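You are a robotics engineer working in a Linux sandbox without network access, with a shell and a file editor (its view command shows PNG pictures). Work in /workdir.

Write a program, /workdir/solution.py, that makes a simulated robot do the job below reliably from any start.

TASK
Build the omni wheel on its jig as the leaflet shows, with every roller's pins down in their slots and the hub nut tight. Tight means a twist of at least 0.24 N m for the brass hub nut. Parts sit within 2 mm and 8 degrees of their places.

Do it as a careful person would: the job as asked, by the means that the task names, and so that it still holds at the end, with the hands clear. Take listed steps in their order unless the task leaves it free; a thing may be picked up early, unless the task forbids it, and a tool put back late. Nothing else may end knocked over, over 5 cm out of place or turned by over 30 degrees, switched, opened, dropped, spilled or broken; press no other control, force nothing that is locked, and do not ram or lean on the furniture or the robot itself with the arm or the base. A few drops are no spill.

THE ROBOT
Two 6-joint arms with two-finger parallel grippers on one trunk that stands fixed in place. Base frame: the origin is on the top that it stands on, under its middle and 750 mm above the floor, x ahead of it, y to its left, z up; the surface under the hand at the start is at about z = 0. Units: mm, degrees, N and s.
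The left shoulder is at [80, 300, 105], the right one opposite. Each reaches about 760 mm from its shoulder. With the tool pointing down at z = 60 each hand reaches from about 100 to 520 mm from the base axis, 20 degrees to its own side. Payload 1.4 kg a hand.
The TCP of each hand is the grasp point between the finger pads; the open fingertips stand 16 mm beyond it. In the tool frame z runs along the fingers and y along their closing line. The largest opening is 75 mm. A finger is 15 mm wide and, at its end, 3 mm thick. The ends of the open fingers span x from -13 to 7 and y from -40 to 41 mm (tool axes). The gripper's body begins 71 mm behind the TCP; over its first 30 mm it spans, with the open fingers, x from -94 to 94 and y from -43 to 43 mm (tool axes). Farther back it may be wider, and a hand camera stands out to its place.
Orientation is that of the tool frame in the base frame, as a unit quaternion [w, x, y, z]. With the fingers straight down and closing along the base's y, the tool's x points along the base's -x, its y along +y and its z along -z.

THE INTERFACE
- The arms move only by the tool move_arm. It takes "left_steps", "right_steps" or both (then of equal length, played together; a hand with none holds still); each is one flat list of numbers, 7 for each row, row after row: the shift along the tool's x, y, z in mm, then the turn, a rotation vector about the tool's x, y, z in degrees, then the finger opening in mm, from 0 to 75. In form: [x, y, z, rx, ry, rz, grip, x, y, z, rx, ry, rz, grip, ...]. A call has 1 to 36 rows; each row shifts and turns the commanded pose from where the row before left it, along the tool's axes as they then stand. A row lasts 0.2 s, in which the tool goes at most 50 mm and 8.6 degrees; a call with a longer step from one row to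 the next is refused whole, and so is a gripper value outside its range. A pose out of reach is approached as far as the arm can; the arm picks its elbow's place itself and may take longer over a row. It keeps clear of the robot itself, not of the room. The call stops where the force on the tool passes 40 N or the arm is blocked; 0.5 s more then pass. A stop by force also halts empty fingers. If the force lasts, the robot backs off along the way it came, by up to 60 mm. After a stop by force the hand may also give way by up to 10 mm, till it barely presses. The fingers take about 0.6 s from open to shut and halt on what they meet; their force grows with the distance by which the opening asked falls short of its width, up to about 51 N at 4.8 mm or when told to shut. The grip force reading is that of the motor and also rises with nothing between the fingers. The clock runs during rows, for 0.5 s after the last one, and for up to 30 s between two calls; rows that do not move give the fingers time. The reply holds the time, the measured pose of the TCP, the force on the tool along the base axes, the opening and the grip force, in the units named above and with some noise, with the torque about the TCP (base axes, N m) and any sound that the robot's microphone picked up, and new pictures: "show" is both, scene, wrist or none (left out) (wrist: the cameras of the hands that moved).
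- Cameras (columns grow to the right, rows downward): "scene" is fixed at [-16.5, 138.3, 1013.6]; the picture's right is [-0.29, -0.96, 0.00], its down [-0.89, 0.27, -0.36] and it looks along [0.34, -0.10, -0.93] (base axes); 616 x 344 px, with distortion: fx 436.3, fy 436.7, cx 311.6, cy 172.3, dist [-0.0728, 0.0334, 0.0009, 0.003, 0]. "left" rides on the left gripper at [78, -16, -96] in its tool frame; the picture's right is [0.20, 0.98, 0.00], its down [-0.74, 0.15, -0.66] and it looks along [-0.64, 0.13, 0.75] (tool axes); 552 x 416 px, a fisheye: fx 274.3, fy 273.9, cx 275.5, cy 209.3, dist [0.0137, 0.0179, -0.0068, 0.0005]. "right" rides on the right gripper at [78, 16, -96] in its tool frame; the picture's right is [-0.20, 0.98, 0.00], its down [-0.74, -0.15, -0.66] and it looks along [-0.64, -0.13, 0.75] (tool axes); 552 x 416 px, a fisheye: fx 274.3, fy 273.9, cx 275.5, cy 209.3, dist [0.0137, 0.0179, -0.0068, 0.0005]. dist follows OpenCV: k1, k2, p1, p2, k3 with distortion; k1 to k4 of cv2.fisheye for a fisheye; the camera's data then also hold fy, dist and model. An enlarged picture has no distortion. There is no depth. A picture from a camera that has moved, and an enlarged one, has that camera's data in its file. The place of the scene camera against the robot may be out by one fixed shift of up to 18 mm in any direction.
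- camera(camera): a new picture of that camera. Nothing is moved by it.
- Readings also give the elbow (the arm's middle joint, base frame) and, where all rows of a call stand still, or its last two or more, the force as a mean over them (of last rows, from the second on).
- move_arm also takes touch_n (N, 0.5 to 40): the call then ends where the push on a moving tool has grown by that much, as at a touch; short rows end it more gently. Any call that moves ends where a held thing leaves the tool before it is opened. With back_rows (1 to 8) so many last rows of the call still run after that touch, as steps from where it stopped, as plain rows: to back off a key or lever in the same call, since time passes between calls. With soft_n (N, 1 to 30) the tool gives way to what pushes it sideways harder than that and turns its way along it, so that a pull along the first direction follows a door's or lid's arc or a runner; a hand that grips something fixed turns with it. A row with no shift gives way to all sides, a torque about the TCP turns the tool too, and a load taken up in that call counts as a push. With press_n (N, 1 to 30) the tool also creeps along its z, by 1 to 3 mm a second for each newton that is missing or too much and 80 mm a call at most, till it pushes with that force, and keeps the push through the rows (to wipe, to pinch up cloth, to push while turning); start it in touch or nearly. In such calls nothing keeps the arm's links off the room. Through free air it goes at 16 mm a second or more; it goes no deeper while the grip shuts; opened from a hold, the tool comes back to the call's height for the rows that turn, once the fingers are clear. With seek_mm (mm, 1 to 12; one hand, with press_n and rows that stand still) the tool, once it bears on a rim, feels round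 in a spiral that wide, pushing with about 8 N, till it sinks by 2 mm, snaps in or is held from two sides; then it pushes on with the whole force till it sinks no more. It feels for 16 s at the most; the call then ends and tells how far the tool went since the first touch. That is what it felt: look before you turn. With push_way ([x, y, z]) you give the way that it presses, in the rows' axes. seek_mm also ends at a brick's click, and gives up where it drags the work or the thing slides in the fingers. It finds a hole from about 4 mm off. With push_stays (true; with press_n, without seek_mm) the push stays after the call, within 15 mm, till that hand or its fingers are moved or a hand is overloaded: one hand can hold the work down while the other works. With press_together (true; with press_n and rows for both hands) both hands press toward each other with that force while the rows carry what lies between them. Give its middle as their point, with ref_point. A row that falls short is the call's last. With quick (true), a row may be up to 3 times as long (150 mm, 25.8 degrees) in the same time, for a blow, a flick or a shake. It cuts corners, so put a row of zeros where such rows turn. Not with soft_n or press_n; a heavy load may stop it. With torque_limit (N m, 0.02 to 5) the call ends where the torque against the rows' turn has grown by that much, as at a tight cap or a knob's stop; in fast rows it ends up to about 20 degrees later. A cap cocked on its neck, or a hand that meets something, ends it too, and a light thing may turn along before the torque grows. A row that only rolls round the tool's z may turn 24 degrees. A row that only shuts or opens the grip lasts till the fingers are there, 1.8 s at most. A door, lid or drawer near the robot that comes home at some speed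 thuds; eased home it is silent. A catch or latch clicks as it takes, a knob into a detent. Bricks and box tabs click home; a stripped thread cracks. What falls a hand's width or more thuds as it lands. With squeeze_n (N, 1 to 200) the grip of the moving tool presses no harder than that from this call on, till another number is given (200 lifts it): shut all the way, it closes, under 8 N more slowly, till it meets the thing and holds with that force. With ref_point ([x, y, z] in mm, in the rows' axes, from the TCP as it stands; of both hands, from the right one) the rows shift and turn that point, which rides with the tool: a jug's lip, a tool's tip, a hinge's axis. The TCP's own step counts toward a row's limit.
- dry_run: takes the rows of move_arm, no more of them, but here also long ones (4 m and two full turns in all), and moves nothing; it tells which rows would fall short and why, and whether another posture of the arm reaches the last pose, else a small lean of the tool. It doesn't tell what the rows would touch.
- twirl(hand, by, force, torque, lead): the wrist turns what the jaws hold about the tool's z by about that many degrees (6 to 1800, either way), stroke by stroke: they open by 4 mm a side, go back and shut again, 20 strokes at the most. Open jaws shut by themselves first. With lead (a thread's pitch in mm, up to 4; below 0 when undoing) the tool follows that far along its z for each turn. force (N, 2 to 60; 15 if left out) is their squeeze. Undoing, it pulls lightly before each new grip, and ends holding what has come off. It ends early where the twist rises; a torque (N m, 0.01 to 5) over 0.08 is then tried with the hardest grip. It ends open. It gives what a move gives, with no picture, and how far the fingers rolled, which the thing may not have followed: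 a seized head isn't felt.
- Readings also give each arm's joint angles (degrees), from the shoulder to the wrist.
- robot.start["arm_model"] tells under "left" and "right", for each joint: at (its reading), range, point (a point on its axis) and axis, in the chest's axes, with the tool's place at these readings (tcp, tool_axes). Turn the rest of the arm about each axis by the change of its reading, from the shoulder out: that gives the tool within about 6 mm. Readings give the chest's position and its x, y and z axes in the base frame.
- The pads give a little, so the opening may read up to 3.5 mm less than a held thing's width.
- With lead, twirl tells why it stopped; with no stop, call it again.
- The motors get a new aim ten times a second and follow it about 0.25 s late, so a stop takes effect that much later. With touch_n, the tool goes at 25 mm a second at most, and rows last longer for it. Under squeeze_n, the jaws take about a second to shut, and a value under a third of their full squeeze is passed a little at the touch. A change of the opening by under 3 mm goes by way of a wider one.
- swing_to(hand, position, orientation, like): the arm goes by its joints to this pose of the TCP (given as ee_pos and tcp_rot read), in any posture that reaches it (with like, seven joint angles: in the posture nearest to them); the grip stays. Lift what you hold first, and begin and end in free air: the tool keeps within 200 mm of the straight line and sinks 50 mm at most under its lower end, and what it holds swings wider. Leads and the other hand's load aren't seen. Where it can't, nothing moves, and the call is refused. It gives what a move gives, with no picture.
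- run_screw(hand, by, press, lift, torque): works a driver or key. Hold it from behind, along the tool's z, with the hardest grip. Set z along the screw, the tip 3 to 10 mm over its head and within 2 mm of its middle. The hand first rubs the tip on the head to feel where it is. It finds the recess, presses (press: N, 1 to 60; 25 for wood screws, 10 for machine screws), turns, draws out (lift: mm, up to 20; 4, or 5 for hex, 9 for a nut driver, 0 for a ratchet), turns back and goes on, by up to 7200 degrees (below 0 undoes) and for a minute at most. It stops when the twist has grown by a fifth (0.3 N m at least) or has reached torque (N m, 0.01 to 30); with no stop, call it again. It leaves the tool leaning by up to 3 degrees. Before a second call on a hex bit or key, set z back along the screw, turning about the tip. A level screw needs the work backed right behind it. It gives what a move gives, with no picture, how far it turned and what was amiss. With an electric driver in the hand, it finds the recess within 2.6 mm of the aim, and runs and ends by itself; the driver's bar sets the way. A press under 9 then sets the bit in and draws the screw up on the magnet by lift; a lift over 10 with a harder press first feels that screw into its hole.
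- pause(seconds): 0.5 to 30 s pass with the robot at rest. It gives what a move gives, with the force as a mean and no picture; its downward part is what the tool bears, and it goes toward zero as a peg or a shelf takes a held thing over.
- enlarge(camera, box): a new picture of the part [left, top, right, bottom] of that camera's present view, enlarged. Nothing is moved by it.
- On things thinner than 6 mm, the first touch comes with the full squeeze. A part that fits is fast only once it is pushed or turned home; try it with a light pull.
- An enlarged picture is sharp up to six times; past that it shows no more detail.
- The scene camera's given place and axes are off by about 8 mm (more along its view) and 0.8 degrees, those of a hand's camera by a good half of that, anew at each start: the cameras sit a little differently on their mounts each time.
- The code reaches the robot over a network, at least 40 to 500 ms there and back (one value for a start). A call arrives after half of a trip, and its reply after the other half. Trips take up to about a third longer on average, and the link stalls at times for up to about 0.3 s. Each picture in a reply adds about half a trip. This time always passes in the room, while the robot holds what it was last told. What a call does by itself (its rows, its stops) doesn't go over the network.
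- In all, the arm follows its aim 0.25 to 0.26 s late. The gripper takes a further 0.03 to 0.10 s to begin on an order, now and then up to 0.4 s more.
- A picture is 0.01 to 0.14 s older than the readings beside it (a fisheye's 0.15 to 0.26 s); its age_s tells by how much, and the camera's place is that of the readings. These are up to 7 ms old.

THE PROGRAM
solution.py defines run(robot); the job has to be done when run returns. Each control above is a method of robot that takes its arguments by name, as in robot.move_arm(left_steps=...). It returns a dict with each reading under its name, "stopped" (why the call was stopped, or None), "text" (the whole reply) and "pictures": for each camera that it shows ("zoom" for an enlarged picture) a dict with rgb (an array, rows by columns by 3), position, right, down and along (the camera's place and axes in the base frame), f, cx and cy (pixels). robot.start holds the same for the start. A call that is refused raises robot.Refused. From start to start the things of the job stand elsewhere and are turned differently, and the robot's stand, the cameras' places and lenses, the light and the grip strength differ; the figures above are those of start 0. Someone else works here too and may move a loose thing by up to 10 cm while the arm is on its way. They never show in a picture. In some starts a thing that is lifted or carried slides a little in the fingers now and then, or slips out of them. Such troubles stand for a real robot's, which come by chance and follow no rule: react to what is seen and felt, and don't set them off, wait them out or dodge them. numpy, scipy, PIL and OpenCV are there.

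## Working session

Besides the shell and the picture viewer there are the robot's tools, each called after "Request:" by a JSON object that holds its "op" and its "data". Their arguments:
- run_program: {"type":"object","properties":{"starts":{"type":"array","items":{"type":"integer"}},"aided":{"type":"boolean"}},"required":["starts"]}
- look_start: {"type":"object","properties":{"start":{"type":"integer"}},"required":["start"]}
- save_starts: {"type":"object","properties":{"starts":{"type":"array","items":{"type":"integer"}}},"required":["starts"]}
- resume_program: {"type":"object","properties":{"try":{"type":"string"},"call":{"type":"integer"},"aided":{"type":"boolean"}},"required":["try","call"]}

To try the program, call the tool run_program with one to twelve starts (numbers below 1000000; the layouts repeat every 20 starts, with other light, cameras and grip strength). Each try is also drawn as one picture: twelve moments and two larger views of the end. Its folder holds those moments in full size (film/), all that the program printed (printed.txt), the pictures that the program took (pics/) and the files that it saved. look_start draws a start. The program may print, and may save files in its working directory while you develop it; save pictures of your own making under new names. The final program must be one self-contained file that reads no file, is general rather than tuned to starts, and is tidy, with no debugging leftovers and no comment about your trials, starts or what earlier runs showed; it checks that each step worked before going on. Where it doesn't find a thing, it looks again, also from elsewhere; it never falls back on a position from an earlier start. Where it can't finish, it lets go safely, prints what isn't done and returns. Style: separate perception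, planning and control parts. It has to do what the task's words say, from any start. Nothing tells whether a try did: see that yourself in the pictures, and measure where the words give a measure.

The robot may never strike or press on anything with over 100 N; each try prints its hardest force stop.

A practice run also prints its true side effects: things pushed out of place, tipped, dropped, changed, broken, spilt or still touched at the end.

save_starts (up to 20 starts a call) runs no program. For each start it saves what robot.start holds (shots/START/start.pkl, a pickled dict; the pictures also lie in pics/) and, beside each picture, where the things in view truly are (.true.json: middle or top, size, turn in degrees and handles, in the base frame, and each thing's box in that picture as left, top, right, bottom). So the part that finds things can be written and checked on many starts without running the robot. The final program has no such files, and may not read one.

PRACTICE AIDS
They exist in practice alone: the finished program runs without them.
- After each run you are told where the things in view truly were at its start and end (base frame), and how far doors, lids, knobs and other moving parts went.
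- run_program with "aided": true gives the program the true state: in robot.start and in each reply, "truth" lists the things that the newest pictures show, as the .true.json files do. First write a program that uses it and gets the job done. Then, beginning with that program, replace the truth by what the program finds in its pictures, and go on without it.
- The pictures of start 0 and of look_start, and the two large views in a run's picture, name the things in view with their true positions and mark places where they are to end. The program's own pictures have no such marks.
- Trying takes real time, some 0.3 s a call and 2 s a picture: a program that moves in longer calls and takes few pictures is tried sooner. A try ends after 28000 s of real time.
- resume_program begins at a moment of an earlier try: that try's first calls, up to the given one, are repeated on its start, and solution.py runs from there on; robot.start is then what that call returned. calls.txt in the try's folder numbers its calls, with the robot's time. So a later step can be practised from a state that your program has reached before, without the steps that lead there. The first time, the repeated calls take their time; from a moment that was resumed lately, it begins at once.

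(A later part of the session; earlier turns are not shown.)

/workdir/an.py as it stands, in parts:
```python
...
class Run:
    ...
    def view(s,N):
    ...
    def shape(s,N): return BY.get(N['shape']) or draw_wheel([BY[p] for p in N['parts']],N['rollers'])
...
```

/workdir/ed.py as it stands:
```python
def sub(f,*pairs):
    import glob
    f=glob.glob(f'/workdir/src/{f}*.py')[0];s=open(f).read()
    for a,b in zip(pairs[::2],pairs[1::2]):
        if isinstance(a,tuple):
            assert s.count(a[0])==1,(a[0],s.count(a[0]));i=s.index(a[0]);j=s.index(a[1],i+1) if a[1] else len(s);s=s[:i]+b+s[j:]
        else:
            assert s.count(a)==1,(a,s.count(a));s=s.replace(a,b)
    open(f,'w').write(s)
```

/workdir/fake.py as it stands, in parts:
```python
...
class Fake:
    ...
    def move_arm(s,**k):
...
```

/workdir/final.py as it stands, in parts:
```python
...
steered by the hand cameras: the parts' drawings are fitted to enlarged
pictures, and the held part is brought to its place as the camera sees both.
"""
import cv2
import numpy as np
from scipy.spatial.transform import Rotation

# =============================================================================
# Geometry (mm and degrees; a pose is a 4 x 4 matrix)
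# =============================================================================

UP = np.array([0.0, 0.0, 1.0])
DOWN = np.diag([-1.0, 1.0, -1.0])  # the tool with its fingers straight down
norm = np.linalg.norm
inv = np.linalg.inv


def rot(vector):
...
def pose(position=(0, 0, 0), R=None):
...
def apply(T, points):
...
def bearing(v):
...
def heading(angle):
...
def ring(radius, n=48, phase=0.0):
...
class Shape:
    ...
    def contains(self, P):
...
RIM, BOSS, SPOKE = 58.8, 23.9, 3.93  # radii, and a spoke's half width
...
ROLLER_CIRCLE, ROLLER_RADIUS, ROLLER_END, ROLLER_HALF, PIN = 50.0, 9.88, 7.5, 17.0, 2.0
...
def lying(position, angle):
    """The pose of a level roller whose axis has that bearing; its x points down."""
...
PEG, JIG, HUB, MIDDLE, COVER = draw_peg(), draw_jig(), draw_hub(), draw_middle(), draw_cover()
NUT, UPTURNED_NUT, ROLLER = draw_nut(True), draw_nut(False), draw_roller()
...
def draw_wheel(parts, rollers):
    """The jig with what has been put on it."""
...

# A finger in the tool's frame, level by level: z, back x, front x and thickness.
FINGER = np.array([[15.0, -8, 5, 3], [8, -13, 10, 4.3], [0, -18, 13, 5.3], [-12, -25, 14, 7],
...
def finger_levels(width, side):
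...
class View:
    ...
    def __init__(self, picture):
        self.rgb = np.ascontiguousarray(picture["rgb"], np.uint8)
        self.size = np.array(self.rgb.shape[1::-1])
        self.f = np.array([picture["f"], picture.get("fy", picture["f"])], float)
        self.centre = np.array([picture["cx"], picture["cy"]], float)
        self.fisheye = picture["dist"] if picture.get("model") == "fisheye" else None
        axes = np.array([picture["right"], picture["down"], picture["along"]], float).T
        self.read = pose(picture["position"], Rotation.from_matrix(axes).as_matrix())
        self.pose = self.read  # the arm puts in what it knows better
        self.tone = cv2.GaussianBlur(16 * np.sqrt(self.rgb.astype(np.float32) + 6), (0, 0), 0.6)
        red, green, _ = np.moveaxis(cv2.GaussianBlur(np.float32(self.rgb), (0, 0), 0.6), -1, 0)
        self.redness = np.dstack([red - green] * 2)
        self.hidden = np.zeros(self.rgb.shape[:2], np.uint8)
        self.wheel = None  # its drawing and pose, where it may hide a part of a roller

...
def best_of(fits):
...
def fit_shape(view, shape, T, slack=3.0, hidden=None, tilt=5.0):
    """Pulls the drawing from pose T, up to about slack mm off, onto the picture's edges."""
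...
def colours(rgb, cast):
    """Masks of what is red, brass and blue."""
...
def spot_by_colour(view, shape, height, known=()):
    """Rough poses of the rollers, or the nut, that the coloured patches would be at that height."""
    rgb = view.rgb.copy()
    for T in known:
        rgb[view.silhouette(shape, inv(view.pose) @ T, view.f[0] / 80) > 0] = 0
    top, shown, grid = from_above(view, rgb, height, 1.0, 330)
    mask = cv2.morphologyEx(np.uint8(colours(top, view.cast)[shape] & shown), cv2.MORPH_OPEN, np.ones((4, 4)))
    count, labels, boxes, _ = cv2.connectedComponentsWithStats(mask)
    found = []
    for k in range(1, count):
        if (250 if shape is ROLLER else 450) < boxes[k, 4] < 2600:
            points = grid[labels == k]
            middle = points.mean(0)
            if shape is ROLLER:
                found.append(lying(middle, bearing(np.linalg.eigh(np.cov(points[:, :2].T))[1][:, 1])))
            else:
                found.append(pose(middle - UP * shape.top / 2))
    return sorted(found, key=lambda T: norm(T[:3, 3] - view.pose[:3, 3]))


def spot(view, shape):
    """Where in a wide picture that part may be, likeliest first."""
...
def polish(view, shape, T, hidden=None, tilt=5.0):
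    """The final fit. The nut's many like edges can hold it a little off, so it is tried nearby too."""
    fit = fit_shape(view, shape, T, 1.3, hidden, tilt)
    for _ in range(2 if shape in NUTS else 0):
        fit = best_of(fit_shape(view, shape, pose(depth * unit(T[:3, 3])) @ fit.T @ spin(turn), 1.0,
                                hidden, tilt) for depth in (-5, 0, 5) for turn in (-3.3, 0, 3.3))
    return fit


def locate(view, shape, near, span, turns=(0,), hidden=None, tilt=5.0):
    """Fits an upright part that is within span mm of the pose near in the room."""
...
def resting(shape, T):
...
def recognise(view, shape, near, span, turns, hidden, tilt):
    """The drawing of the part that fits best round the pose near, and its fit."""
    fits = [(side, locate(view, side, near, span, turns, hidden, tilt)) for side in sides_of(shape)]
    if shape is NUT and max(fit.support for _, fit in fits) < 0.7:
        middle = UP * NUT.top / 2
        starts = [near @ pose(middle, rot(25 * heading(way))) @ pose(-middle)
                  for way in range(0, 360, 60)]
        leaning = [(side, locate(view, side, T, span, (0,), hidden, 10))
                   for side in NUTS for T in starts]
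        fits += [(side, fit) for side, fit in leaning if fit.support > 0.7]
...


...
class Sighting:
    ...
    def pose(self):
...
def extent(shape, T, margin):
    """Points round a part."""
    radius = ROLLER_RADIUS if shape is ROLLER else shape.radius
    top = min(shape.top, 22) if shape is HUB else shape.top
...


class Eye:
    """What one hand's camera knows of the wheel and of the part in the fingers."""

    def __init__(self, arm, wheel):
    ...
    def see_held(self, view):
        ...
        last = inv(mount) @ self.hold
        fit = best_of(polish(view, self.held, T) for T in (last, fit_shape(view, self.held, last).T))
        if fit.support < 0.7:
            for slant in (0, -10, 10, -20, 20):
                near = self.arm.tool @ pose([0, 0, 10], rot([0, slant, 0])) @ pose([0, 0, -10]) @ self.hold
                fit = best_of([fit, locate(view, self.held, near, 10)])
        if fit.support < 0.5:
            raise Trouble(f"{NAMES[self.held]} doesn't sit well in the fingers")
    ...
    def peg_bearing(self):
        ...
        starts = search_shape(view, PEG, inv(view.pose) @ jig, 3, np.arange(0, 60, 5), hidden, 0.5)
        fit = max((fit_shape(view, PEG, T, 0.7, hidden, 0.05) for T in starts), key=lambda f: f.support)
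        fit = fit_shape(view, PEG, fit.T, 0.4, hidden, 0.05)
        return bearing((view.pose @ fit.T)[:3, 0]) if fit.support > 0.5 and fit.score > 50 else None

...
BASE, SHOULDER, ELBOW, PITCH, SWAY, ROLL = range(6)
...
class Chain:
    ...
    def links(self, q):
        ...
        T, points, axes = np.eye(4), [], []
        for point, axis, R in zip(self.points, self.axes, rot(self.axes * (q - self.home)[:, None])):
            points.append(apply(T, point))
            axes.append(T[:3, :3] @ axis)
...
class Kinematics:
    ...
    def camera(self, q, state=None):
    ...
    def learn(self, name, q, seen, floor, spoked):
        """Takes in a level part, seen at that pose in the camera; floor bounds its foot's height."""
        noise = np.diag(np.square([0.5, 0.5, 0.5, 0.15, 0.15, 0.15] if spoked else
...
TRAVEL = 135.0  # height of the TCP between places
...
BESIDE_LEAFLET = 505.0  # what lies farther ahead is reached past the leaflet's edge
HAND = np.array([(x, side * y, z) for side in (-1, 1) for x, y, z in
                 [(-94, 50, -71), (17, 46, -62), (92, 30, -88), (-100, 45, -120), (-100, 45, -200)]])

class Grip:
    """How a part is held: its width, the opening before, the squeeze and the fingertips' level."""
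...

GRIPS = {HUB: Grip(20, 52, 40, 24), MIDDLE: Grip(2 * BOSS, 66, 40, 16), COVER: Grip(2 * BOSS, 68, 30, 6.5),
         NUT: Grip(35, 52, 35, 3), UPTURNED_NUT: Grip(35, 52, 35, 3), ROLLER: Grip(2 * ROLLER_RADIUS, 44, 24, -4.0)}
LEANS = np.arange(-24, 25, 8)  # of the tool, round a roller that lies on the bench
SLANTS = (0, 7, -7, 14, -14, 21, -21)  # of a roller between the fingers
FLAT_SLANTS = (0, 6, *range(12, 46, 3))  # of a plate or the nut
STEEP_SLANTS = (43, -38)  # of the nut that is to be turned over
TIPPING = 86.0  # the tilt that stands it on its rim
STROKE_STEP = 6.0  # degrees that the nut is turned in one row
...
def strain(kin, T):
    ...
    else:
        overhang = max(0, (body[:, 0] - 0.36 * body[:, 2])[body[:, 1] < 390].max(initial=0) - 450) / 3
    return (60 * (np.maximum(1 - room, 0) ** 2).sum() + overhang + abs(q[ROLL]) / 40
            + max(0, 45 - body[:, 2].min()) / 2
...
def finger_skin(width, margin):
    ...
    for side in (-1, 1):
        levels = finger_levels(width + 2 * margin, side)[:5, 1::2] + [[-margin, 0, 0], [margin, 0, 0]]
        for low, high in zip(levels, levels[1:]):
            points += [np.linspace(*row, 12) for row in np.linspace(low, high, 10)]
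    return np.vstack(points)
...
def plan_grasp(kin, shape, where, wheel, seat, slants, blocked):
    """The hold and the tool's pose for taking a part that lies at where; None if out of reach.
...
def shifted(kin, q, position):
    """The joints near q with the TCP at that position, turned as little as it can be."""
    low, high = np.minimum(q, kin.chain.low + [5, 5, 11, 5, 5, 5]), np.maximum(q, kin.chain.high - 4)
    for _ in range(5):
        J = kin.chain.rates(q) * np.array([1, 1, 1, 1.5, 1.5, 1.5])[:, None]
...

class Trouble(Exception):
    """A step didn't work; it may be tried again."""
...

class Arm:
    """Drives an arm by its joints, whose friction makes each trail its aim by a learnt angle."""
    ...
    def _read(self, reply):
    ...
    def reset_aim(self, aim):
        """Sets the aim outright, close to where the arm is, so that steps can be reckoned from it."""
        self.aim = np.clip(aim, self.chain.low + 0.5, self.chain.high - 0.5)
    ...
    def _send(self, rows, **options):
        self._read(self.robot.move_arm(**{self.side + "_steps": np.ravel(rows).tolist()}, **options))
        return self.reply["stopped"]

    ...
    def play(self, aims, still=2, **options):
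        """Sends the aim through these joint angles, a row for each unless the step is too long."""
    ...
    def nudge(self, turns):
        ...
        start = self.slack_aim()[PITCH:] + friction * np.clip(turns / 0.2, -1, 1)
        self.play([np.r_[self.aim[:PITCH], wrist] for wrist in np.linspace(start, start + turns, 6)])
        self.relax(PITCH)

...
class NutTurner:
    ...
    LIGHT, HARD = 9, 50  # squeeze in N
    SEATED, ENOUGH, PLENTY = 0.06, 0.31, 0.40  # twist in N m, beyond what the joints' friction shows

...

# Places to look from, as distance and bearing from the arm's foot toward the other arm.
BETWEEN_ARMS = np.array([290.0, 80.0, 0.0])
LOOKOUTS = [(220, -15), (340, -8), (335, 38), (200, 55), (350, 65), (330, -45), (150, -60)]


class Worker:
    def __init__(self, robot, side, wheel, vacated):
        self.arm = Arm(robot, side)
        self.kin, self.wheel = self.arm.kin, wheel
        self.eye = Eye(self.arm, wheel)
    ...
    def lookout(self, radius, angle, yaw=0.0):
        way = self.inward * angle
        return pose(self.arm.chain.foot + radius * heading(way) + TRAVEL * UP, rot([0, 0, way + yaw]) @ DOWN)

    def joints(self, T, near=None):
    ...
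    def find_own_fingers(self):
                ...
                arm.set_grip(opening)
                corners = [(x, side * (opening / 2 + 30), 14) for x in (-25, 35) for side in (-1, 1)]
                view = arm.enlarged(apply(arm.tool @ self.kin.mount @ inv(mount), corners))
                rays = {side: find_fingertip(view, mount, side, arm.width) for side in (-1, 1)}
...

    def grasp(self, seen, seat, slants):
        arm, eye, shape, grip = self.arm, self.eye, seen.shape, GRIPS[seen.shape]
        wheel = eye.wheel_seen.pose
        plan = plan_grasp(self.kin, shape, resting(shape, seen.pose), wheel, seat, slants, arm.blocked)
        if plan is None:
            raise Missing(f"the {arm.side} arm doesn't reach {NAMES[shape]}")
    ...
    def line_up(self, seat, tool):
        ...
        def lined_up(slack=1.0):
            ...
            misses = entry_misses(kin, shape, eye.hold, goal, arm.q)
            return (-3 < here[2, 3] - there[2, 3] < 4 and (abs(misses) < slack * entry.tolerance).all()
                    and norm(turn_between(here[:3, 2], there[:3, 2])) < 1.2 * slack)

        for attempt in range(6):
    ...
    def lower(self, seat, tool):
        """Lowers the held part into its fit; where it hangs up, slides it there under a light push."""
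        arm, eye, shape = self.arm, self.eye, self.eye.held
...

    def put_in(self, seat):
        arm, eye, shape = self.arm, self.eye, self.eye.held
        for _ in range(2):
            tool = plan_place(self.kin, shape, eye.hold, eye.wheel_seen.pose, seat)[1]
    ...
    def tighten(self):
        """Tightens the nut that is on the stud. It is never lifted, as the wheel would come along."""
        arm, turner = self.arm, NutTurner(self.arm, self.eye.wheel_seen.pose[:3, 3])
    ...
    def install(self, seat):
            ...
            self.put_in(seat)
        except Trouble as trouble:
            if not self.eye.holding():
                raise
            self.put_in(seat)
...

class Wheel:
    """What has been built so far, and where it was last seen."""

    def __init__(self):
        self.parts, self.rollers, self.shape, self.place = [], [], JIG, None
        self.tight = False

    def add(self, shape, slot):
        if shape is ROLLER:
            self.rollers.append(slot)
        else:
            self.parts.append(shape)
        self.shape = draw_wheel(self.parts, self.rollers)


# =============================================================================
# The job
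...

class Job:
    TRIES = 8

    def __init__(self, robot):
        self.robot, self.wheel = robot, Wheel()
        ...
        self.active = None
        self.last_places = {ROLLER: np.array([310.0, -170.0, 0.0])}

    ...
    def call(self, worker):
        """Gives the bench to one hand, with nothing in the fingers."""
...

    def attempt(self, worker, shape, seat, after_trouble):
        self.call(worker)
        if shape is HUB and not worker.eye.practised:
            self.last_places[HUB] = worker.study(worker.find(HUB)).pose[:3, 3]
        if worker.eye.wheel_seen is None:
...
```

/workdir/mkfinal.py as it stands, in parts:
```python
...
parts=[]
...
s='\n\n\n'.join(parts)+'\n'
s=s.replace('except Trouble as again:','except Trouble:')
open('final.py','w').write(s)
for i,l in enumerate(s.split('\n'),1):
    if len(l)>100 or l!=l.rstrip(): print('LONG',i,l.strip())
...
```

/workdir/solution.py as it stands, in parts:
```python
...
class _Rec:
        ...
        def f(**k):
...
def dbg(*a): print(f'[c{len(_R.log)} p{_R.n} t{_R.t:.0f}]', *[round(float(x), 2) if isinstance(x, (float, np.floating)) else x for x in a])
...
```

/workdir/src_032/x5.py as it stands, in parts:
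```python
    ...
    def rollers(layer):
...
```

```bash
cd /workdir && cat > e1.py <<'E'
from ed import sub
sub('a_',
'''from scipy.spatial.transform import Rotation

''','''from scipy.spatial.transform import Rotation


class Trouble(Exception):
    """A step didn't work; it may be tried again."""


class Missing(Trouble):
    """This hand doesn't find the part or doesn't reach it; the other may."""


''',
'''pictures, and the held part is brought to its place as the camera sees both.
''','''pictures, and the held part is brought to its place as the camera sees both.
Each part is looked at in its seat before the next one is taken, and the nut
is turned till the wrist feels that it is tight.
''')
sub('g_',('class Trouble(','class Arm:'),'',
'"""Sets the aim outright, close to where the arm is, so that steps can be reckoned from it."""',
'"""Sets the aim outright, near where the arm is, so that steps can be reckoned from it."""',
'''        self._read(self.robot.move_arm(**{self.side + "_steps": np.ravel(rows).tolist()}, **options))
''','''        steps = {self.side + "_steps": np.ravel(rows).tolist()}
        self._read(self.robot.move_arm(**steps, **options))
''',
'''        self.play([np.r_[self.aim[:PITCH], wrist] for wrist in np.linspace(start, start + turns, 6)])
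''','''        wrists = np.linspace(start, start + turns, 6)
        self.play([np.r_[self.aim[:PITCH], wrist] for wrist in wrists])
''')
sub('b_','''# A finger in the tool's frame''','''class Wheel:
    """What has been built so far, and where it was last seen."""

    def __init__(self):
        self.parts, self.rollers, self.shape, self.place = [], [], JIG, None
        self.tight = False

    def add(self, shape, slot):
        if shape is ROLLER:
            self.rollers.append(slot)
        else:
            self.parts.append(shape)
        self.shape = draw_wheel(self.parts, self.rollers)


# A finger in the tool's frame''')
sub('c_','''        self.wheel = None  # its drawing''','''        self.cast = np.ones(3)  # of the camera's colours
        self.wheel = None  # its drawing''')
sub('d_s',
'''    mask = cv2.morphologyEx(np.uint8(colours(top, view.cast)[shape] & shown), cv2.MORPH_OPEN, np.ones((4, 4)))
''','''    mask = np.uint8(colours(top, view.cast)[shape] & shown)
    mask = cv2.morphologyEx(mask, cv2.MORPH_OPEN, np.ones((4, 4)))
''',
'''                found.append(lying(middle, bearing(np.linalg.eigh(np.cov(points[:, :2].T))[1][:, 1])))
''','''                long_axis = np.linalg.eigh(np.cov(points[:, :2].T))[1][:, 1]
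                found.append(lying(middle, bearing(long_axis)))
''',
'''"""The final fit. The nut's many like edges can hold it a little off, so it is tried nearby too."""''',
'''"""The final fit. The nut's knurls can hold it a little off, so that is tried nearby too."""''',
'''    if shape is NUT and max(fit.support for _, fit in fits) < 0.7:
''','''    if shape is NUT and max(fit.support for _, fit in fits) < 0.7:  # it may lean on something
''')
sub('h_e',
('    radius = ROLLER_RADIUS if shape is ROLLER else shape.radius','class Eye:'),
'''    if shape is ROLLER:
        radius, ends = ROLLER_RADIUS, (shape.bottom - margin, shape.top + margin)
    else:
        radius, ends = shape.radius, (shape.bottom, 22 if shape is HUB else shape.top)
    return apply(T, [(x, y, z) for x, y in ring(radius + margin, 12) for z in ends])


''',
'''        fit = best_of(polish(view, self.held, T) for T in (last, fit_shape(view, self.held, last).T))
''','''        starts = (last, fit_shape(view, self.held, last).T)
        fit = best_of(polish(view, self.held, T) for T in starts)
''',
'''                near = self.arm.tool @ pose([0, 0, 10], rot([0, slant, 0])) @ pose([0, 0, -10]) @ self.hold
                fit = best_of([fit, locate(view, self.held, near, 10)])
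''','''                pivot = pose([0, 0, 10], rot([0, slant, 0])) @ pose([0, 0, -10])
                fit = best_of([fit, locate(view, self.held, self.arm.tool @ pivot @ self.hold, 10)])
''',
'''        fit = max((fit_shape(view, PEG, T, 0.7, hidden, 0.05) for T in starts), key=lambda f: f.support)
        fit = fit_shape(view, PEG, fit.T, 0.4, hidden, 0.05)
''','''        fits = [fit_shape(view, PEG, T, 0.7, hidden, 0.05) for T in starts]
        fit = fit_shape(view, PEG, max(fits, key=lambda fit: fit.support).T, 0.4, hidden, 0.05)
''')
sub('e_',
'''        for point, axis, R in zip(self.points, self.axes, rot(self.axes * (q - self.home)[:, None])):
''','''        turns = rot(self.axes * (q - self.home)[:, None])
        for point, axis, R in zip(self.points, self.axes, turns):
''',
'''"""Takes in a level part, seen at that pose in the camera; floor bounds its foot's height."""''',
'''"""Takes in a level part at that pose in the camera; floor bounds its foot's height."""''')
sub('f_',
('HAND = np.array','class Grip:'),
'''HAND = np.array([(x, side * y, z) for side in (-1, 1)  # the corners of the gripper and its camera
                 for x, y, z in [(-94, 50, -71), (17, 46, -62), (92, 30, -88),
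                                 (-100, 45, -120), (-100, 45, -200)]])


''',
('GRIPS = {','LEANS = '),
'''GRIPS = {HUB: Grip(20, 52, 40, 24),
         MIDDLE: Grip(2 * BOSS, 66, 40, 16),
         COVER: Grip(2 * BOSS, 68, 30, 6.5),
         NUT: Grip(35, 52, 35, 3),
         UPTURNED_NUT: Grip(35, 52, 35, 3),
         ROLLER: Grip(2 * ROLLER_RADIUS, 44, 24, -4.0)}
''',
'''        overhang = max(0, (body[:, 0] - 0.36 * body[:, 2])[body[:, 1] < 390].max(initial=0) - 450) / 3
''','''        toward_leaflet = (body[:, 0] - 0.36 * body[:, 2])[body[:, 1] < 390].max(initial=0)
        overhang = max(0, toward_leaflet - 450) / 3
''',
'''        levels = finger_levels(width + 2 * margin, side)[:5, 1::2] + [[-margin, 0, 0], [margin, 0, 0]]
''','''        levels = finger_levels(width + 2 * margin, side)[:5, 1::2]
        levels = levels + [[-margin, 0, 0], [margin, 0, 0]]
''',
'''    low, high = np.minimum(q, kin.chain.low + [5, 5, 11, 5, 5, 5]), np.maximum(q, kin.chain.high - 4)
''','''    low = np.minimum(q, kin.chain.low + [5, 5, 11, 5, 5, 5])
    high = np.maximum(q, kin.chain.high - 4)
''')
sub('h_n',"# twist in N m, beyond what the joints' friction shows","# twist in N m, beyond the joints' friction")
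sub('i_',
('# Places to look from','class Worker:'),
'''# Places to look from, as distance and bearing from the arm's foot toward the other arm.
LOOKOUTS = [(220, -15), (340, -8), (335, 38), (200, 55), (350, 65), (330, -45), (150, -60)]
# Where the searches for the jig and for the rollers begin.
BETWEEN_ARMS, BEFORE_RIGHT_ARM = np.array([290.0, 80.0, 0.0]), np.array([310.0, -170.0, 0.0])


''',
'''class Worker:
''','''class Worker:
    """One hand with its camera."""

''',
'''        return pose(self.arm.chain.foot + radius * heading(way) + TRAVEL * UP, rot([0, 0, way + yaw]) @ DOWN)
''','''        position = self.arm.chain.foot + radius * heading(way) + TRAVEL * UP
        return pose(position, rot([0, 0, way + yaw]) @ DOWN)
''',
'''                corners = [(x, side * (opening / 2 + 30), 14) for x in (-25, 35) for side in (-1, 1)]
''','''                half = opening / 2 + 30
                corners = [(x, y, 14) for x in (-25, 35) for y in (-half, half)]
''',
'''        wheel = eye.wheel_seen.pose
        plan = plan_grasp(self.kin, shape, resting(shape, seen.pose), wheel, seat, slants, arm.blocked)
''','''        wheel, where = eye.wheel_seen.pose, resting(shape, seen.pose)
        plan = plan_grasp(self.kin, shape, where, wheel, seat, slants, arm.blocked)
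''',
'''    def grasp(self, seen, seat, slants):
''','''    def grasp(self, seen, seat, slants):
        """Comes down round a part, looking twice more on the way, grips it and lifts it."""
''',
'''            return (-3 < here[2, 3] - there[2, 3] < 4 and (abs(misses) < slack * entry.tolerance).all()
''','''            return (-3 < here[2, 3] - there[2, 3] < 4
                    and (abs(misses) < slack * entry.tolerance).all()
''',
'"""Lowers the held part into its fit; where it hangs up, slides it there under a light push."""',
'"""Lowers the held part into its fit; if it hangs up, slides it in under a light push."""',
'"""Tightens the nut that is on the stud. It is never lifted, as the wheel would come along."""',
'"""Tightens the nut on the stud. It is never lifted, as the wheel would come along."""',
'''    def put_in(self, seat):
''','''    def put_in(self, seat):
        """Carries the held part to the wheel, and plans anew if it has slid in the fingers."""
''',
'''        except Trouble as trouble:
            dbg('AGAIN', trouble)
''','''        except Trouble as again:
            dbg('AGAIN', again)
''',
('\n\nclass Wheel:',None),'')
sub('j_','np.array([310.0, -170.0, 0.0])','BEFORE_RIGHT_ARM',
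'''class Job:
''','''class Job:
    """The leaflet's steps in their order; one that fails is tried again from what is then seen."""

''',
'''after_trouble):
        self.call(worker)
''','''after_trouble):
        """Finds, takes and fits a part. After trouble it may already lie on the wheel."""
        self.call(worker)
''')
E
python3 e1.py && python3 mkfinal.py && cp final.py solution.py && python3 -c "import solution" && grep -n "dbg\|note(\|open(\|pickle\|truth" solution.py; sed -n '/^class Job/,$p' solution.py | head -5
```

```text
ONCE SWAY
2145 lines
class Job:
    """The leaflet's steps in their order; one that fails is tried again from what is then seen."""

    TRIES = 8
```

Request:
{"op": "run_program", "data": {"starts": [41,42,43,45,47,50,52,53,54,55,59,60]}}

```text
start 41: the simulator could not run this start; take another

start 42: the program ran to its end; ended at 2210 s after 713 calls; force stops 0; side effects: none; picture: runs/033_start42/film.png
truly, at the start (base frame, mm): steel wheel jig middle [171.0, 116.0, 13.0], turned 84.0 degrees; grey hub plate middle [276.0, 360.0, 34.0], turned -90.0 degrees; blue middle plate middle [271.0, 503.0, 15.0], turned -87.0 degrees; white cover plate middle [340.0, 128.0, 7.0], turned -13.0 degrees; red roller middle [267.0, -125.0, 14.0], turned 180.0 degrees; red roller middle [267.0, -207.0, 14.0], turned -180.0 degrees; red roller middle [329.0, -43.0, 14.0], turned -180.0 degrees; red roller middle [329.0, -125.0, 14.0], turned -180.0 degrees; red roller middle [329.0, -207.0, 14.0], turned -180.0 degrees; red roller middle [391.0, -43.0, 14.0], turned -180.0 degrees; red roller middle [391.0, -125.0, 14.0], turned -180.0 degrees; red roller middle [391.0, -207.0, 14.0], turned -180.0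 degrees; red roller middle [453.0, -43.0, 14.0], turned -180.0 degrees; red roller middle [453.0, -125.0, 14.0], turned -180.0 degrees; red roller middle [453.0, -207.0, 14.0], turned -180.0 degrees; brass hub nut middle [399.0, 384.0, 11.0], turned -162.0 degrees
truly, at the end (base frame, mm): steel wheel jig middle [171.0, 116.0, 13.0], turned 84.0 degrees; grey hub plate middle [171.0, 116.0, 46.0], turned -159.0 degrees; blue middle plate middle [171.0, 116.0, 43.0], turned 141.0 degrees; white cover plate middle [171.0, 116.0, 60.0], turned -39.0 degrees; red roller middle [210.0, 85.0, 50.0], turned 163.0 degrees; red roller middle [125.0, 98.0, 50.0], turned 162.0 degrees; red roller middle [163.0, 67.0, 50.0], turned 163.0 degrees; red roller middle [132.0, 147.0, 50.0], turned 161.0 degrees; red roller middle [179.0, 165.0, 50.0], turned 163.0 degrees; red roller middle [122.0, 123.0, 29.0], turned 172.0 degrees; red roller middle [218.0, 133.0, 50.0], turned -159.0 degrees; red roller middle [189.0, 69.0, 29.0], turned 176.0 degrees; red roller middle [202.0, 155.0, 29.0], turned 176.0 degrees; red roller middle [220.0, 108.0, 29.0], turned 177.0 degrees; red roller middle [140.0, 77.0, 29.0], turned 178.0 degrees; red roller middle [153.0, 162.0, 29.0], turned 177.0 degrees
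trying again: the left arm stopped: stopped in row 1 (left hand): the held thing left the tool; the commanded pose is now the measured one
The wheel is built and its nut is tight.

start 43: the program did not end by itself; ended at 391 s after 155 calls; force stops 0; side effects: none; picture: runs/033_start43/film.png
truly, at the start (base frame, mm): steel wheel jig middle [215.0, 152.0, 13.0], turned 174.0 degrees; grey hub plate middle [288.0, 309.0, 34.0], turned -90.0 degrees; blue middle plate middle [340.0, 441.0, 15.0], turned -76.0 degrees; white cover plate middle [430.0, 313.0, 11.0], turned -100.0 degrees; red roller middle [261.0, -81.0, 14.0], turned 179.0 degrees; red roller middle [259.0, -163.0, 14.0], turned 179.0 degrees; red roller middle [258.0, -245.0, 14.0], turned 179.0 degrees; red roller middle [323.0, -82.0, 14.0], turned 179.0 degrees; red roller middle [321.0, -164.0, 14.0], turned 179.0 degrees; red roller middle [320.0, -246.0, 14.0], turned 179.0 degrees; red roller middle [385.0, -84.0, 14.0], turned 179.0 degrees; red roller middle [383.0, -166.0, 14.0], turned 179.0 degrees; red roller middle [382.0, -248.0, 14.0], turned 179.0 degrees; red roller middle [447.0, -85.0, 14.0], turned 179.0 degrees; red roller middle [445.0, -167.0, 14.0], turned 179.0 degrees; red roller middle [444.0, -249.0, 14.0], turned 179.0 degrees
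truly, at the end (base frame, mm): steel wheel jig middle [215.0, 152.0, 13.0], turned 174.0 degrees; grey hub plate middle [215.0, 152.0, 46.0], turned -124.0 degrees; blue middle plate middle [340.0, 441.0, 15.0], turned -76.0 degrees; white cover plate middle [430.0, 313.0, 11.0], turned -100.0 degrees; red roller middle [260.0, 174.0, 29.0], turned -155.0 degrees; red roller middle [260.0, -163.0, 14.0], turned 150.0 degrees; red roller middle [258.0, -245.0, 14.0], turned 151.0 degrees; red roller middle [323.0, -82.0, 14.0], turned 150.0 degrees; red roller middle [322.0, -164.0, 14.0], turned 150.0 degrees; red roller middle [320.0, -246.0, 14.0], turned 151.0 degrees; red roller middle [385.0, -84.0, 14.0], turned 150.0 degrees; red roller middle [384.0, -166.0, 14.0], turned 151.0 degrees; red roller middle [382.0, -248.0, 14.0], turned 151.0 degrees; red roller middle [447.0, -85.0, 14.0], turned 150.0 degrees; red roller middle [446.0, -167.0, 14.0], turned 151.0 degrees; red roller middle [219.0, 202.0, 29.0], turned -127.0 degrees

start 45: the program ran to its end; ended at 1997 s after 686 calls; force stops 0; side effects: none; picture: runs/033_start45/film.png
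truly, at the start (base frame, mm): steel wheel jig middle [278.0, 130.0, 13.0], turned 165.0 degrees; grey hub plate middle [202.0, 360.0, 34.0], turned -92.0 degrees; blue middle plate middle [258.0, 491.0, 15.0], turned -78.0 degrees; white cover plate middle [344.0, 360.0, 11.0], turned -102.0 degrees; red roller middle [200.0, -42.0, 14.0], turned -176.0 degrees; red roller middle [205.0, -124.0, 14.0], turned -176.0 degrees; red roller middle [210.0, -206.0, 14.0], turned -176.0 degrees; red roller middle [262.0, -38.0, 14.0], turned -176.0 degrees; red roller middle [267.0, -120.0, 14.0], turned -176.0 degrees; red roller middle [272.0, -202.0, 14.0], turned -176.0 degrees; red roller middle [324.0, -35.0, 14.0], turned -176.0 degrees; red roller middle [329.0, -116.0, 14.0], turned -176.0 degrees; red roller middle [334.0, -198.0, 14.0], turned -176.0 degrees; red roller middle [386.0, -31.0, 14.0], turned -176.0 degrees; red roller middle [391.0, -113.0, 14.0], turned -176.0 degrees; red roller middle [396.0, -194.0, 14.0], turned -176.0 degrees
truly, at the end (base frame, mm): steel wheel jig middle [278.0, 130.0, 13.0], turned 165.0 degrees; grey hub plate middle [278.0, 130.0, 46.0], turned -78.0 degrees; blue middle plate middle [278.0, 130.0, 43.0], turned 162.0 degrees; white cover plate middle [278.0, 130.0, 60.0], turned -138.0 degrees; red roller middle [241.0, 96.0, 50.0], turned 129.0 degrees; red roller middle [325.0, 115.0, 50.0], turned 161.0 degrees; red roller middle [288.0, 81.0, 50.0], turned 113.0 degrees; red roller middle [327.0, 140.0, 29.0], turned -37.0 degrees; red roller middle [231.0, 145.0, 50.0], turned 117.0 degrees; red roller middle [315.0, 164.0, 50.0], turned 127.0 degrees; red roller middle [267.0, 178.0, 50.0], turned 110.0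 degrees; red roller middle [262.0, 82.0, 29.0], turned -5.0 degrees; red roller middle [244.0, 167.0, 29.0], turned 4.0 degrees; red roller middle [311.0, 92.0, 29.0], turned 25.0 degrees; red roller middle [229.0, 119.0, 29.0], turned 78.0 degrees; red roller middle [293.0, 177.0, 29.0], turned -1.0 degrees
The wheel is built and its nut is tight.

start 47: the simulator could not run this start; take another

start 50: the program ran to its end; ended at 2213 s after 787 calls; force stops 0; side effects: none; picture: runs/033_start50/film.png
truly, at the start (base frame, mm): steel wheel jig middle [421.0, 56.0, 13.0], turned 102.0 degrees; grey hub plate middle [262.0, 306.0, 34.0], turned -91.0 degrees; blue middle plate middle [316.0, 437.0, 15.0], turned -77.0 degrees; white cover plate middle [404.0, 308.0, 11.0], turned -101.0 degrees; red roller middle [267.0, -93.0, 14.0], turned -180.0 degrees; red roller middle [267.0, -175.0, 14.0], turned -180.0 degrees; red roller middle [267.0, -257.0, 14.0], turned 180.0 degrees; red roller middle [329.0, -93.0, 14.0], turned -180.0 degrees; red roller middle [329.0, -175.0, 14.0], turned -180.0 degrees; red roller middle [329.0, -257.0, 14.0], turned -180.0 degrees; red roller middle [391.0, -93.0, 14.0], turned -180.0 degrees; red roller middle [391.0, -175.0, 14.0], turned -180.0 degrees; red roller middle [391.0, -257.0, 14.0], turned -180.0 degrees; red roller middle [453.0, -93.0, 14.0], turned -180.0 degrees; red roller middle [453.0, -175.0, 14.0], turned -180.0 degrees; red roller middle [453.0, -257.0, 14.0], turned -180.0 degrees
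truly, at the end (base frame, mm): steel wheel jig middle [421.0, 56.0, 13.0], turned 102.0 degrees; grey hub plate middle [421.0, 56.0, 46.0], turned 159.0 degrees; blue middle plate middle [421.0, 56.0, 43.0], turned -21.0 degrees; white cover plate middle [421.0, 56.0, 60.0], turned 39.0 degrees; red roller middle [439.0, 102.0, 29.0], turned -49.0 degrees; red roller middle [460.0, 87.0, 50.0], turned -58.0 degrees; red roller middle [428.0, 7.0, 50.0], turned -41.0 degrees; red roller middle [389.0, 95.0, 29.0], turned -1.0 degrees; red roller middle [414.0, 105.0, 50.0], turned -67.0 degrees; red roller middle [452.0, 17.0, 29.0], turned 19.0 degrees; red roller middle [470.0, 64.0, 29.0], turned -90.0 degrees; red roller middle [468.0, 38.0, 50.0], turned 158.0 degrees; red roller middle [403.0, 9.0, 29.0], turned -41.0 degrees; red roller middle [382.0, 25.0, 50.0], turned -56.0 degrees; red roller middle [375.0, 74.0, 50.0], turned -62.0 degrees; red roller middle [372.0, 48.0, 29.0], turned 9.0 degrees
The wheel is built and its nut is tight.

start 52: the program ran to its end; ended at 1909 s after 737 calls; force stops 0; side effects: none; picture: runs/033_start52/film.png
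truly, at the start (base frame, mm): steel wheel jig middle [335.0, 58.0, 13.0], turned 76.0 degrees; grey hub plate middle [229.0, 324.0, 34.0], turned -107.0 degrees; blue middle plate middle [317.0, 435.0, 15.0], turned -93.0 degrees; white cover plate middle [365.0, 286.0, 11.0], turned -117.0 degrees; red roller middle [264.0, -104.0, 14.0], turned 178.0 degrees; red roller middle [261.0, -186.0, 14.0], turned 178.0 degrees; red roller middle [258.0, -268.0, 14.0], turned 178.0 degrees; red roller middle [326.0, -106.0, 14.0], turned 178.0 degrees; red roller middle [323.0, -188.0, 14.0], turned 178.0 degrees; red roller middle [320.0, -270.0, 14.0], turned 178.0 degrees; red roller middle [388.0, -108.0, 14.0], turned 178.0 degrees; red roller middle [385.0, -190.0, 14.0], turned 178.0 degrees; red roller middle [382.0, -272.0, 14.0], turned 178.0 degrees; red roller middle [450.0, -110.0, 14.0], turned 178.0 degrees; red roller middle [447.0, -192.0, 14.0], turned 178.0 degrees; red roller middle [444.0, -274.0, 14.0], turned 178.0 degrees
truly, at the end (base frame, mm): steel wheel jig middle [335.0, 58.0, 13.0], turned 75.0 degrees; grey hub plate middle [335.0, 58.0, 46.0], turned -47.0 degrees; blue middle plate middle [335.0, 58.0, 43.0], turned -166.0 degrees; white cover plate middle [335.0, 58.0, 60.0], turned -166.0 degrees; red roller middle [287.0, 46.0, 50.0], turned -6.0 degrees; red roller middle [320.0, 10.0, 50.0], turned -6.0 degrees; red roller middle [369.0, 22.0, 50.0], turned -5.0 degrees; red roller middle [300.0, 94.0, 50.0], turned -5.0 degrees; red roller middle [349.0, 106.0, 50.0], turned -5.0 degrees; red roller middle [383.0, 69.0, 50.0], turned -167.0 degrees; red roller middle [383.0, 44.0, 29.0], turned -65.0 degrees; red roller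 middle [298.0, 23.0, 29.0], turned -65.0 degrees; red roller middle [323.0, 106.0, 29.0], turned -57.0 degrees; red roller middle [347.0, 9.0, 29.0], turned -67.0 degrees; red roller middle [287.0, 72.0, 29.0], turned -61.0 degrees; red roller middle [371.0, 92.0, 29.0], turned -64.0 degrees
The wheel is built and its nut is tight.

start 53: the simulator could not run this start; take another

start 54: the program ran to its end; ended at 2046 s after 813 calls; force stops 0; side effects: none; picture: runs/033_start54/film.png
truly, at the start (base frame, mm): steel wheel jig middle [424.0, 46.0, 13.0], turned -97.0 degrees; grey hub plate middle [283.0, 261.0, 34.0], turned -90.0 degrees; blue middle plate middle [335.0, 393.0, 15.0], turned -76.0 degrees; white cover plate middle [425.0, 265.0, 11.0], turned -100.0 degrees; red roller middle [252.0, -134.0, 14.0], turned -177.0 degrees; red roller middle [257.0, -215.0, 14.0], turned -177.0 degrees; red roller middle [261.0, -297.0, 14.0], turned -177.0 degrees; red roller middle [314.0, -130.0, 14.0], turned -177.0 degrees; red roller middle [318.0, -212.0, 14.0], turned -177.0 degrees; red roller middle [323.0, -294.0, 14.0], turned -177.0 degrees; red roller middle [376.0, -127.0, 14.0], turned -177.0 degrees; red roller middle [380.0, -209.0, 14.0], turned -177.0 degrees; red roller middle [385.0, -291.0, 14.0], turned -177.0 degrees; red roller middle [438.0, -123.0, 14.0], turned -177.0 degrees; red roller middle [442.0, -205.0, 14.0], turned -177.0 degrees; red roller middle [447.0, -287.0, 14.0], turned -177.0 degrees
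truly, at the end (base frame, mm): steel wheel jig middle [424.0, 46.0, 13.0], turned -97.0 degrees; grey hub plate middle [424.0, 46.0, 46.0], turned 139.0 degrees; blue middle plate middle [424.0, 46.0, 43.0], turned -162.0 degrees; white cover plate middle [424.0, 46.0, 60.0], turned -102.0 degrees; red roller middle [457.0, 83.0, 29.0], turned 98.0 degrees; red roller middle [434.0, 95.0, 50.0], turned 174.0 degrees; red roller middle [413.0, -3.0, 50.0], turned 174.0 degrees; red roller middle [461.0, 13.0, 50.0], turned 174.0 degrees; red roller middle [391.0, 8.0, 29.0], turned 101.0 degrees; red roller middle [471.0, 62.0, 50.0], turned 175.0 degrees; red roller middle [439.0, -1.0, 29.0], turned 94.0 degrees; red roller middle [375.0, 56.0, 29.0], turned 101.0 degrees; red roller middle [386.0, 78.0, 50.0], turned 171.0 degrees; red roller middle [376.0, 31.0, 50.0], turned 175.0 degrees; red roller middle [408.0, 93.0, 29.0], turned 98.0 degrees; brass hub nut middle [424.0, 46.0, 74.0], turned -120.0 degrees
trying again: something is in the way of the left hand
The wheel is built and its nut is tight.

start 55: the simulator could not run this start; take another

start 59: the program ran to its end; ended at 1895 s after 751 calls; force stops 0; side effects: none; picture: runs/033_start59/film.png
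truly, at the start (base frame, mm): steel wheel jig middle [360.0, 71.0, 13.0], turned -73.0 degrees; grey hub plate middle [229.0, 320.0, 34.0], turned -104.0 degrees; blue middle plate middle [310.0, 436.0, 15.0], turned -90.0 degrees; white cover plate middle [368.0, 291.0, 11.0], turned -114.0 degrees; red roller middle [267.0, -93.0, 14.0], turned -180.0 degrees; red roller middle [267.0, -175.0, 14.0], turned 180.0 degrees; red roller middle [267.0, -257.0, 14.0], turned -180.0 degrees; red roller middle [329.0, -93.0, 14.0], turned -180.0 degrees; red roller middle [329.0, -175.0, 14.0], turned -180.0 degrees; red roller middle [329.0, -257.0, 14.0], turned -180.0 degrees; red roller middle [391.0, -93.0, 14.0], turned -180.0 degrees; red roller middle [391.0, -175.0, 14.0], turned -180.0 degrees; red roller middle [391.0, -257.0, 14.0], turned -180.0 degrees; red roller middle [453.0, -93.0, 14.0], turned -180.0 degrees; red roller middle [453.0, -175.0, 14.0], turned -180.0 degrees; red roller middle [453.0, -257.0, 14.0], turned -180.0 degrees
truly, at the end (base frame, mm): steel wheel jig middle [360.0, 71.0, 13.0], turned -73.0 degrees; grey hub plate middle [360.0, 71.0, 46.0], turned -75.0 degrees; blue middle plate middle [360.0, 71.0, 43.0], turned 165.0 degrees; white cover plate middle [360.0, 71.0, 60.0], turned -135.0 degrees; red roller middle [373.0, 119.0, 29.0], turned 2.0 degrees; red roller middle [408.0, 58.0, 50.0], turned -148.0 degrees; red roller middle [395.0, 106.0, 50.0], turned 15.0 degrees; red roller middle [409.0, 84.0, 29.0], turned 70.0 degrees; red roller middle [324.0, 36.0, 50.0], turned 54.0 degrees; red roller middle [347.0, 22.0, 29.0], turned 50.0 degrees; red roller middle [347.0, 119.0, 50.0], turned -75.0 degrees;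 red roller middle [395.0, 36.0, 29.0], turned 24.0 degrees; red roller middle [312.0, 58.0, 29.0], turned 55.0 degrees; red roller middle [372.0, 22.0, 50.0], turned 105.0 degrees; red roller middle [312.0, 84.0, 50.0], turned 91.0 degrees; red roller middle [325.0, 106.0, 29.0], turned 37.0 degrees
The wheel is built and its nut is tight.

start 60: the program ran to its end; ended at 1962 s after 691 calls; force stops 0; side effects: none; picture: runs/033_start60/film.png
truly, at the start (base frame, mm): steel wheel jig middle [292.0, 58.0, 13.0], turned -4.0 degrees; grey hub plate middle [244.0, 321.0, 34.0], turned -94.0 degrees; blue middle plate middle [306.0, 449.0, 15.0], turned -80.0 degrees; white cover plate middle [386.0, 315.0, 11.0], turned -104.0 degrees; red roller middle [253.0, -103.0, 14.0], turned -177.0 degrees; red roller middle [257.0, -184.0, 14.0], turned -177.0 degrees; red roller middle [261.0, -266.0, 14.0], turned -177.0 degrees; red roller middle [315.0, -100.0, 14.0], turned -177.0 degrees; red roller middle [319.0, -182.0, 14.0], turned -177.0 degrees; red roller middle [323.0, -263.0, 14.0], turned -177.0 degrees; red roller middle [377.0, -97.0, 14.0], turned -177.0 degrees; red roller middle [381.0, -179.0, 14.0], turned -177.0 degrees; red roller middle [385.0, -261.0, 14.0], turned -177.0 degrees; red roller middle [439.0, -94.0, 14.0], turned -177.0 degrees; red roller middle [443.0, -176.0, 14.0], turned -177.0 degrees; red roller middle [447.0, -258.0, 14.0], turned -177.0 degrees
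truly, at the end (base frame, mm): steel wheel jig middle [292.0, 58.0, 13.0], turned -4.0 degrees; grey hub plate middle [292.0, 58.0, 46.0], turned 174.0 degrees; blue middle plate middle [292.0, 58.0, 43.0], turned -127.0 degrees; white cover plate middle [292.0, 58.0, 60.0], turned -127.0 degrees; red roller middle [262.0, 18.0, 50.0], turned 8.0 degrees; red roller middle [312.0, 12.0, 50.0], turned 13.0 degrees; red roller middle [342.0, 52.0, 50.0], turned 21.0 degrees; red roller middle [243.0, 63.0, 50.0], turned 22.0 degrees; red roller middle [272.0, 104.0, 50.0], turned -67.0 degrees; red roller middle [322.0, 98.0, 50.0], turned 8.0 degrees; red roller middle [338.0, 78.0, 29.0], turned 6.0 degrees; red roller middle [286.0, 8.0, 29.0], turned -8.0 degrees; red roller middle [252.0, 87.0, 29.0], turned -17.0 degrees; red roller middle [333.0, 28.0, 29.0], turned -4.0 degrees; red roller middle [246.0, 38.0, 29.0], turned -13.0 degrees; red roller middle [298.0, 107.0, 29.0], turned -10.0 degrees
The wheel is built and its nut is tight.
```

```bash
cd /workdir; ls runs | grep 033; ls -la runs/033_start43 runs/033_start41 2>&1 | head -30; cat runs/033_start43/printed.txt; tail -4 runs/033_start43/calls.txt | cut -c1-250; ls -la --time-style=full-iso runs/033_start43/pics | tail -4; free -m; dmesg 2>/dev/null | tail -5; /usr/bin/time -v python3 -c "import solution" 2>&1 | grep -i "maximum res\|elapsed"; python3 -c "
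import resource,time;t=time.time()
import cv2,numpy,scipy.spatial.transform
print(resource.getrusage(0).ru_maxrss/1e3)
import solution;print(resource.getrusage(0).ru_maxrss/1e3,time.time()-t)"
```

```text
033_start41
033_start42
033_start43
033_start45
033_start47
033_start50
033_start52
033_start53
033_start54
033_start55
033_start59
033_start60
runs/033_start41:
total 128
drwxr-xr-x  4 agent agent  4096 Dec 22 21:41 .
drwxr-xr-x 82 agent agent  4096 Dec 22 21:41 ..
drwxr-xr-x  2 agent agent 20480 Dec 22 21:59 .link
drwxr-xr-x  2 agent agent  4096 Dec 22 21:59 pics
-rw-r--r--  1 agent agent     0 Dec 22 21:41 printed.txt
-rw-r--r--  1 agent agent 95383 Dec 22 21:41 solution.py

runs/033_start43:
total 1596
drwxr-xr-x  4 agent agent    4096 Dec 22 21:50 .
drwxr-xr-x 82 agent agent    4096 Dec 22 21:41 ..
-rw-r--r--  1 agent agent    3036 Jan  1  1970 calls.txt
drwxr-xr-x  2 agent agent    4096 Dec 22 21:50 film
-rw-r--r--  1 agent agent 1513502 Jan  1  1970 film.png
drwxr-xr-x  2 agent agent    4096 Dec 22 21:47 pics
-rw-r--r--  1 agent agent       0 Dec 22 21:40 printed.txt
-rw-r--r--  1 agent agent   95383 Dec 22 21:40 solution.py
152 378.2 s enlarge
153 381.9 s move_arm
154 390.1 s move_arm
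155 391.2 s move_arm
-rw-r--r-- 1 agent agent    196 1970-01-01 00:00:00.000000000 +0000 181_zoom.json
-rw-r--r-- 1 agent agent 345671 1970-01-01 00:00:00.000000000 +0000 181_zoom.png
-rw-r--r-- 1 agent agent    197 1970-01-01 00:00:00.000000000 +0000 185_zoom.json
-rw-r--r-- 1 agent agent 345127 1970-01-01 00:00:00.000000000 +0000 185_zoom.png
               total        used        free      shared  buff/cache   available
Mem:            3984         361        3556          13         302        3623
Swap:              0           0           0
78.704
258.16 1.7740929126739502
```

```bash
cd /workdir && cp solution.py old033.py && cat > e2.py <<'E'
from ed import sub
sub('b_',
'''        self.solid = np.zeros((int((top - bottom) / self.LAYER) + 1, side, side), bool)
''','''        layers = int((top - bottom) / self.LAYER) + 1
        self.solid = np.zeros((layers, side, side // 8), np.uint8)  # a bit for each cell
''',
'''        mask = (cv2.dilate if hole else cv2.erode)(mask, np.ones((3, 3), np.uint8)) > 0
''','''        mask = (cv2.dilate if hole else cv2.erode)(mask, np.ones((3, 3), np.uint8))
        bits = np.packbits(mask, axis=1, bitorder="little")
''',
'''            self.solid[k][mask] = not hole
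''','''            self.solid[k] = self.solid[k] & ~bits if hole else self.solid[k] | bits
''',
'''        return inside & self.solid[np.where(inside, k, 0), ij[..., 1], ij[..., 0]]
''','''        bits = self.solid[np.where(inside, k, 0), ij[..., 1], ij[..., 0] >> 3]
        return inside & (bits & (1 << (ij[..., 0] & 7)) > 0)
''')
E
python3 e2.py && python3 mkfinal.py && cp final.py solution.py && python3 - <<'E'
import resource,numpy as np
import solution as s;print(resource.getrusage(0).ru_maxrss/1e3)
import old033 as o
P=np.random.default_rng(0).uniform([-70,-70,-20],[70,70,90],(400000,3))
R=[(l,k) for l in (0,1) for k in range(6)]
for a,b in [(getattr(s,n),getattr(o,n)) for n in 'PEG JIG HUB MIDDLE COVER NUT UPTURNED_NUT ROLLER'.split()]+[(s.draw_wheel([s.HUB,s.MIDDLE,s.COVER,s.NUT],R),o.draw_wheel([o.HUB,o.MIDDLE,o.COVER,o.NUT],R))]:
    print((a.contains(P)==b.contains(P)).all(),a.contains(P).sum(),end='; ')
E
ls runs/033_start54/film; python3 - <<'E'
import glob,json
for f in sorted(glob.glob('/workdir/runs/033_start54/pics/*_left.json'),key=lambda f:int(f.split('/')[-1].split('_')[0])):
    d=json.load(open(f));print(f.split('/')[-1][:-10],[round(x) for x in d['position']],end='; ')
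E
```

```text
ONCE SWAY
2148 lines
00_0s.png
01_67s.png
02_114s.png
03_195s.png
04_306s.png
05_487s.png
06_684s.png
07_949s.png
08_1179s.png
09_1463s.png
10_1709s.png
11_2046s.png
000 [320, 278, 211]; 002 [320, 278, 211]; 020 [200, 321, 233]; 034 [226, 101, 235]; 051 [242, 245, 238]; 093 [191, -8, 215]; 138 [177, -14, 215]; 376 [200, 308, 236]; 416 [216, 4, 219]; 455 [243, 18, 213]; 492 [160, -20, 217]; 532 [266, 36, 217]; 652 [200, 310, 235]; 686 [201, 308, 235]; 703 [301, 156, 229]; Traceback (most recent call last):
  File "<stdin>", line 2, in <module>
  File "/workdir/solution.py", line 360, in <module>
    PEG, JIG, HUB, MIDDLE, COVER = draw_peg(), draw_jig(), draw_hub(), draw_middle(), draw_cover()
                                   ~~~~~~~~^^
  File "/workdir/solution.py", line 285, in draw_peg
    add_post(shape, 12.0, HUB_SEAT, PEG_TOP)
    ~~~~~~~~^^^^^^^^^^^^^^^^^^^^^^^^^^^^^^^^
  File "/workdir/solution.py", line 269, in add_post
    shape.fill(body, z0, shoulder)
    ~~~~~~~~~~^^^^^^^^^^^^^^^^^^^^
  File "/workdir/solution.py", line 133, in fill
    self.solid[k] = self.solid[k] & ~bits if hole else self.solid[k] | bits
                                                       ~~~~~~~~~~~~~~^~~~~~
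ValueError: operands could not be broadcast together with shapes (512,64) (512,8) 
```

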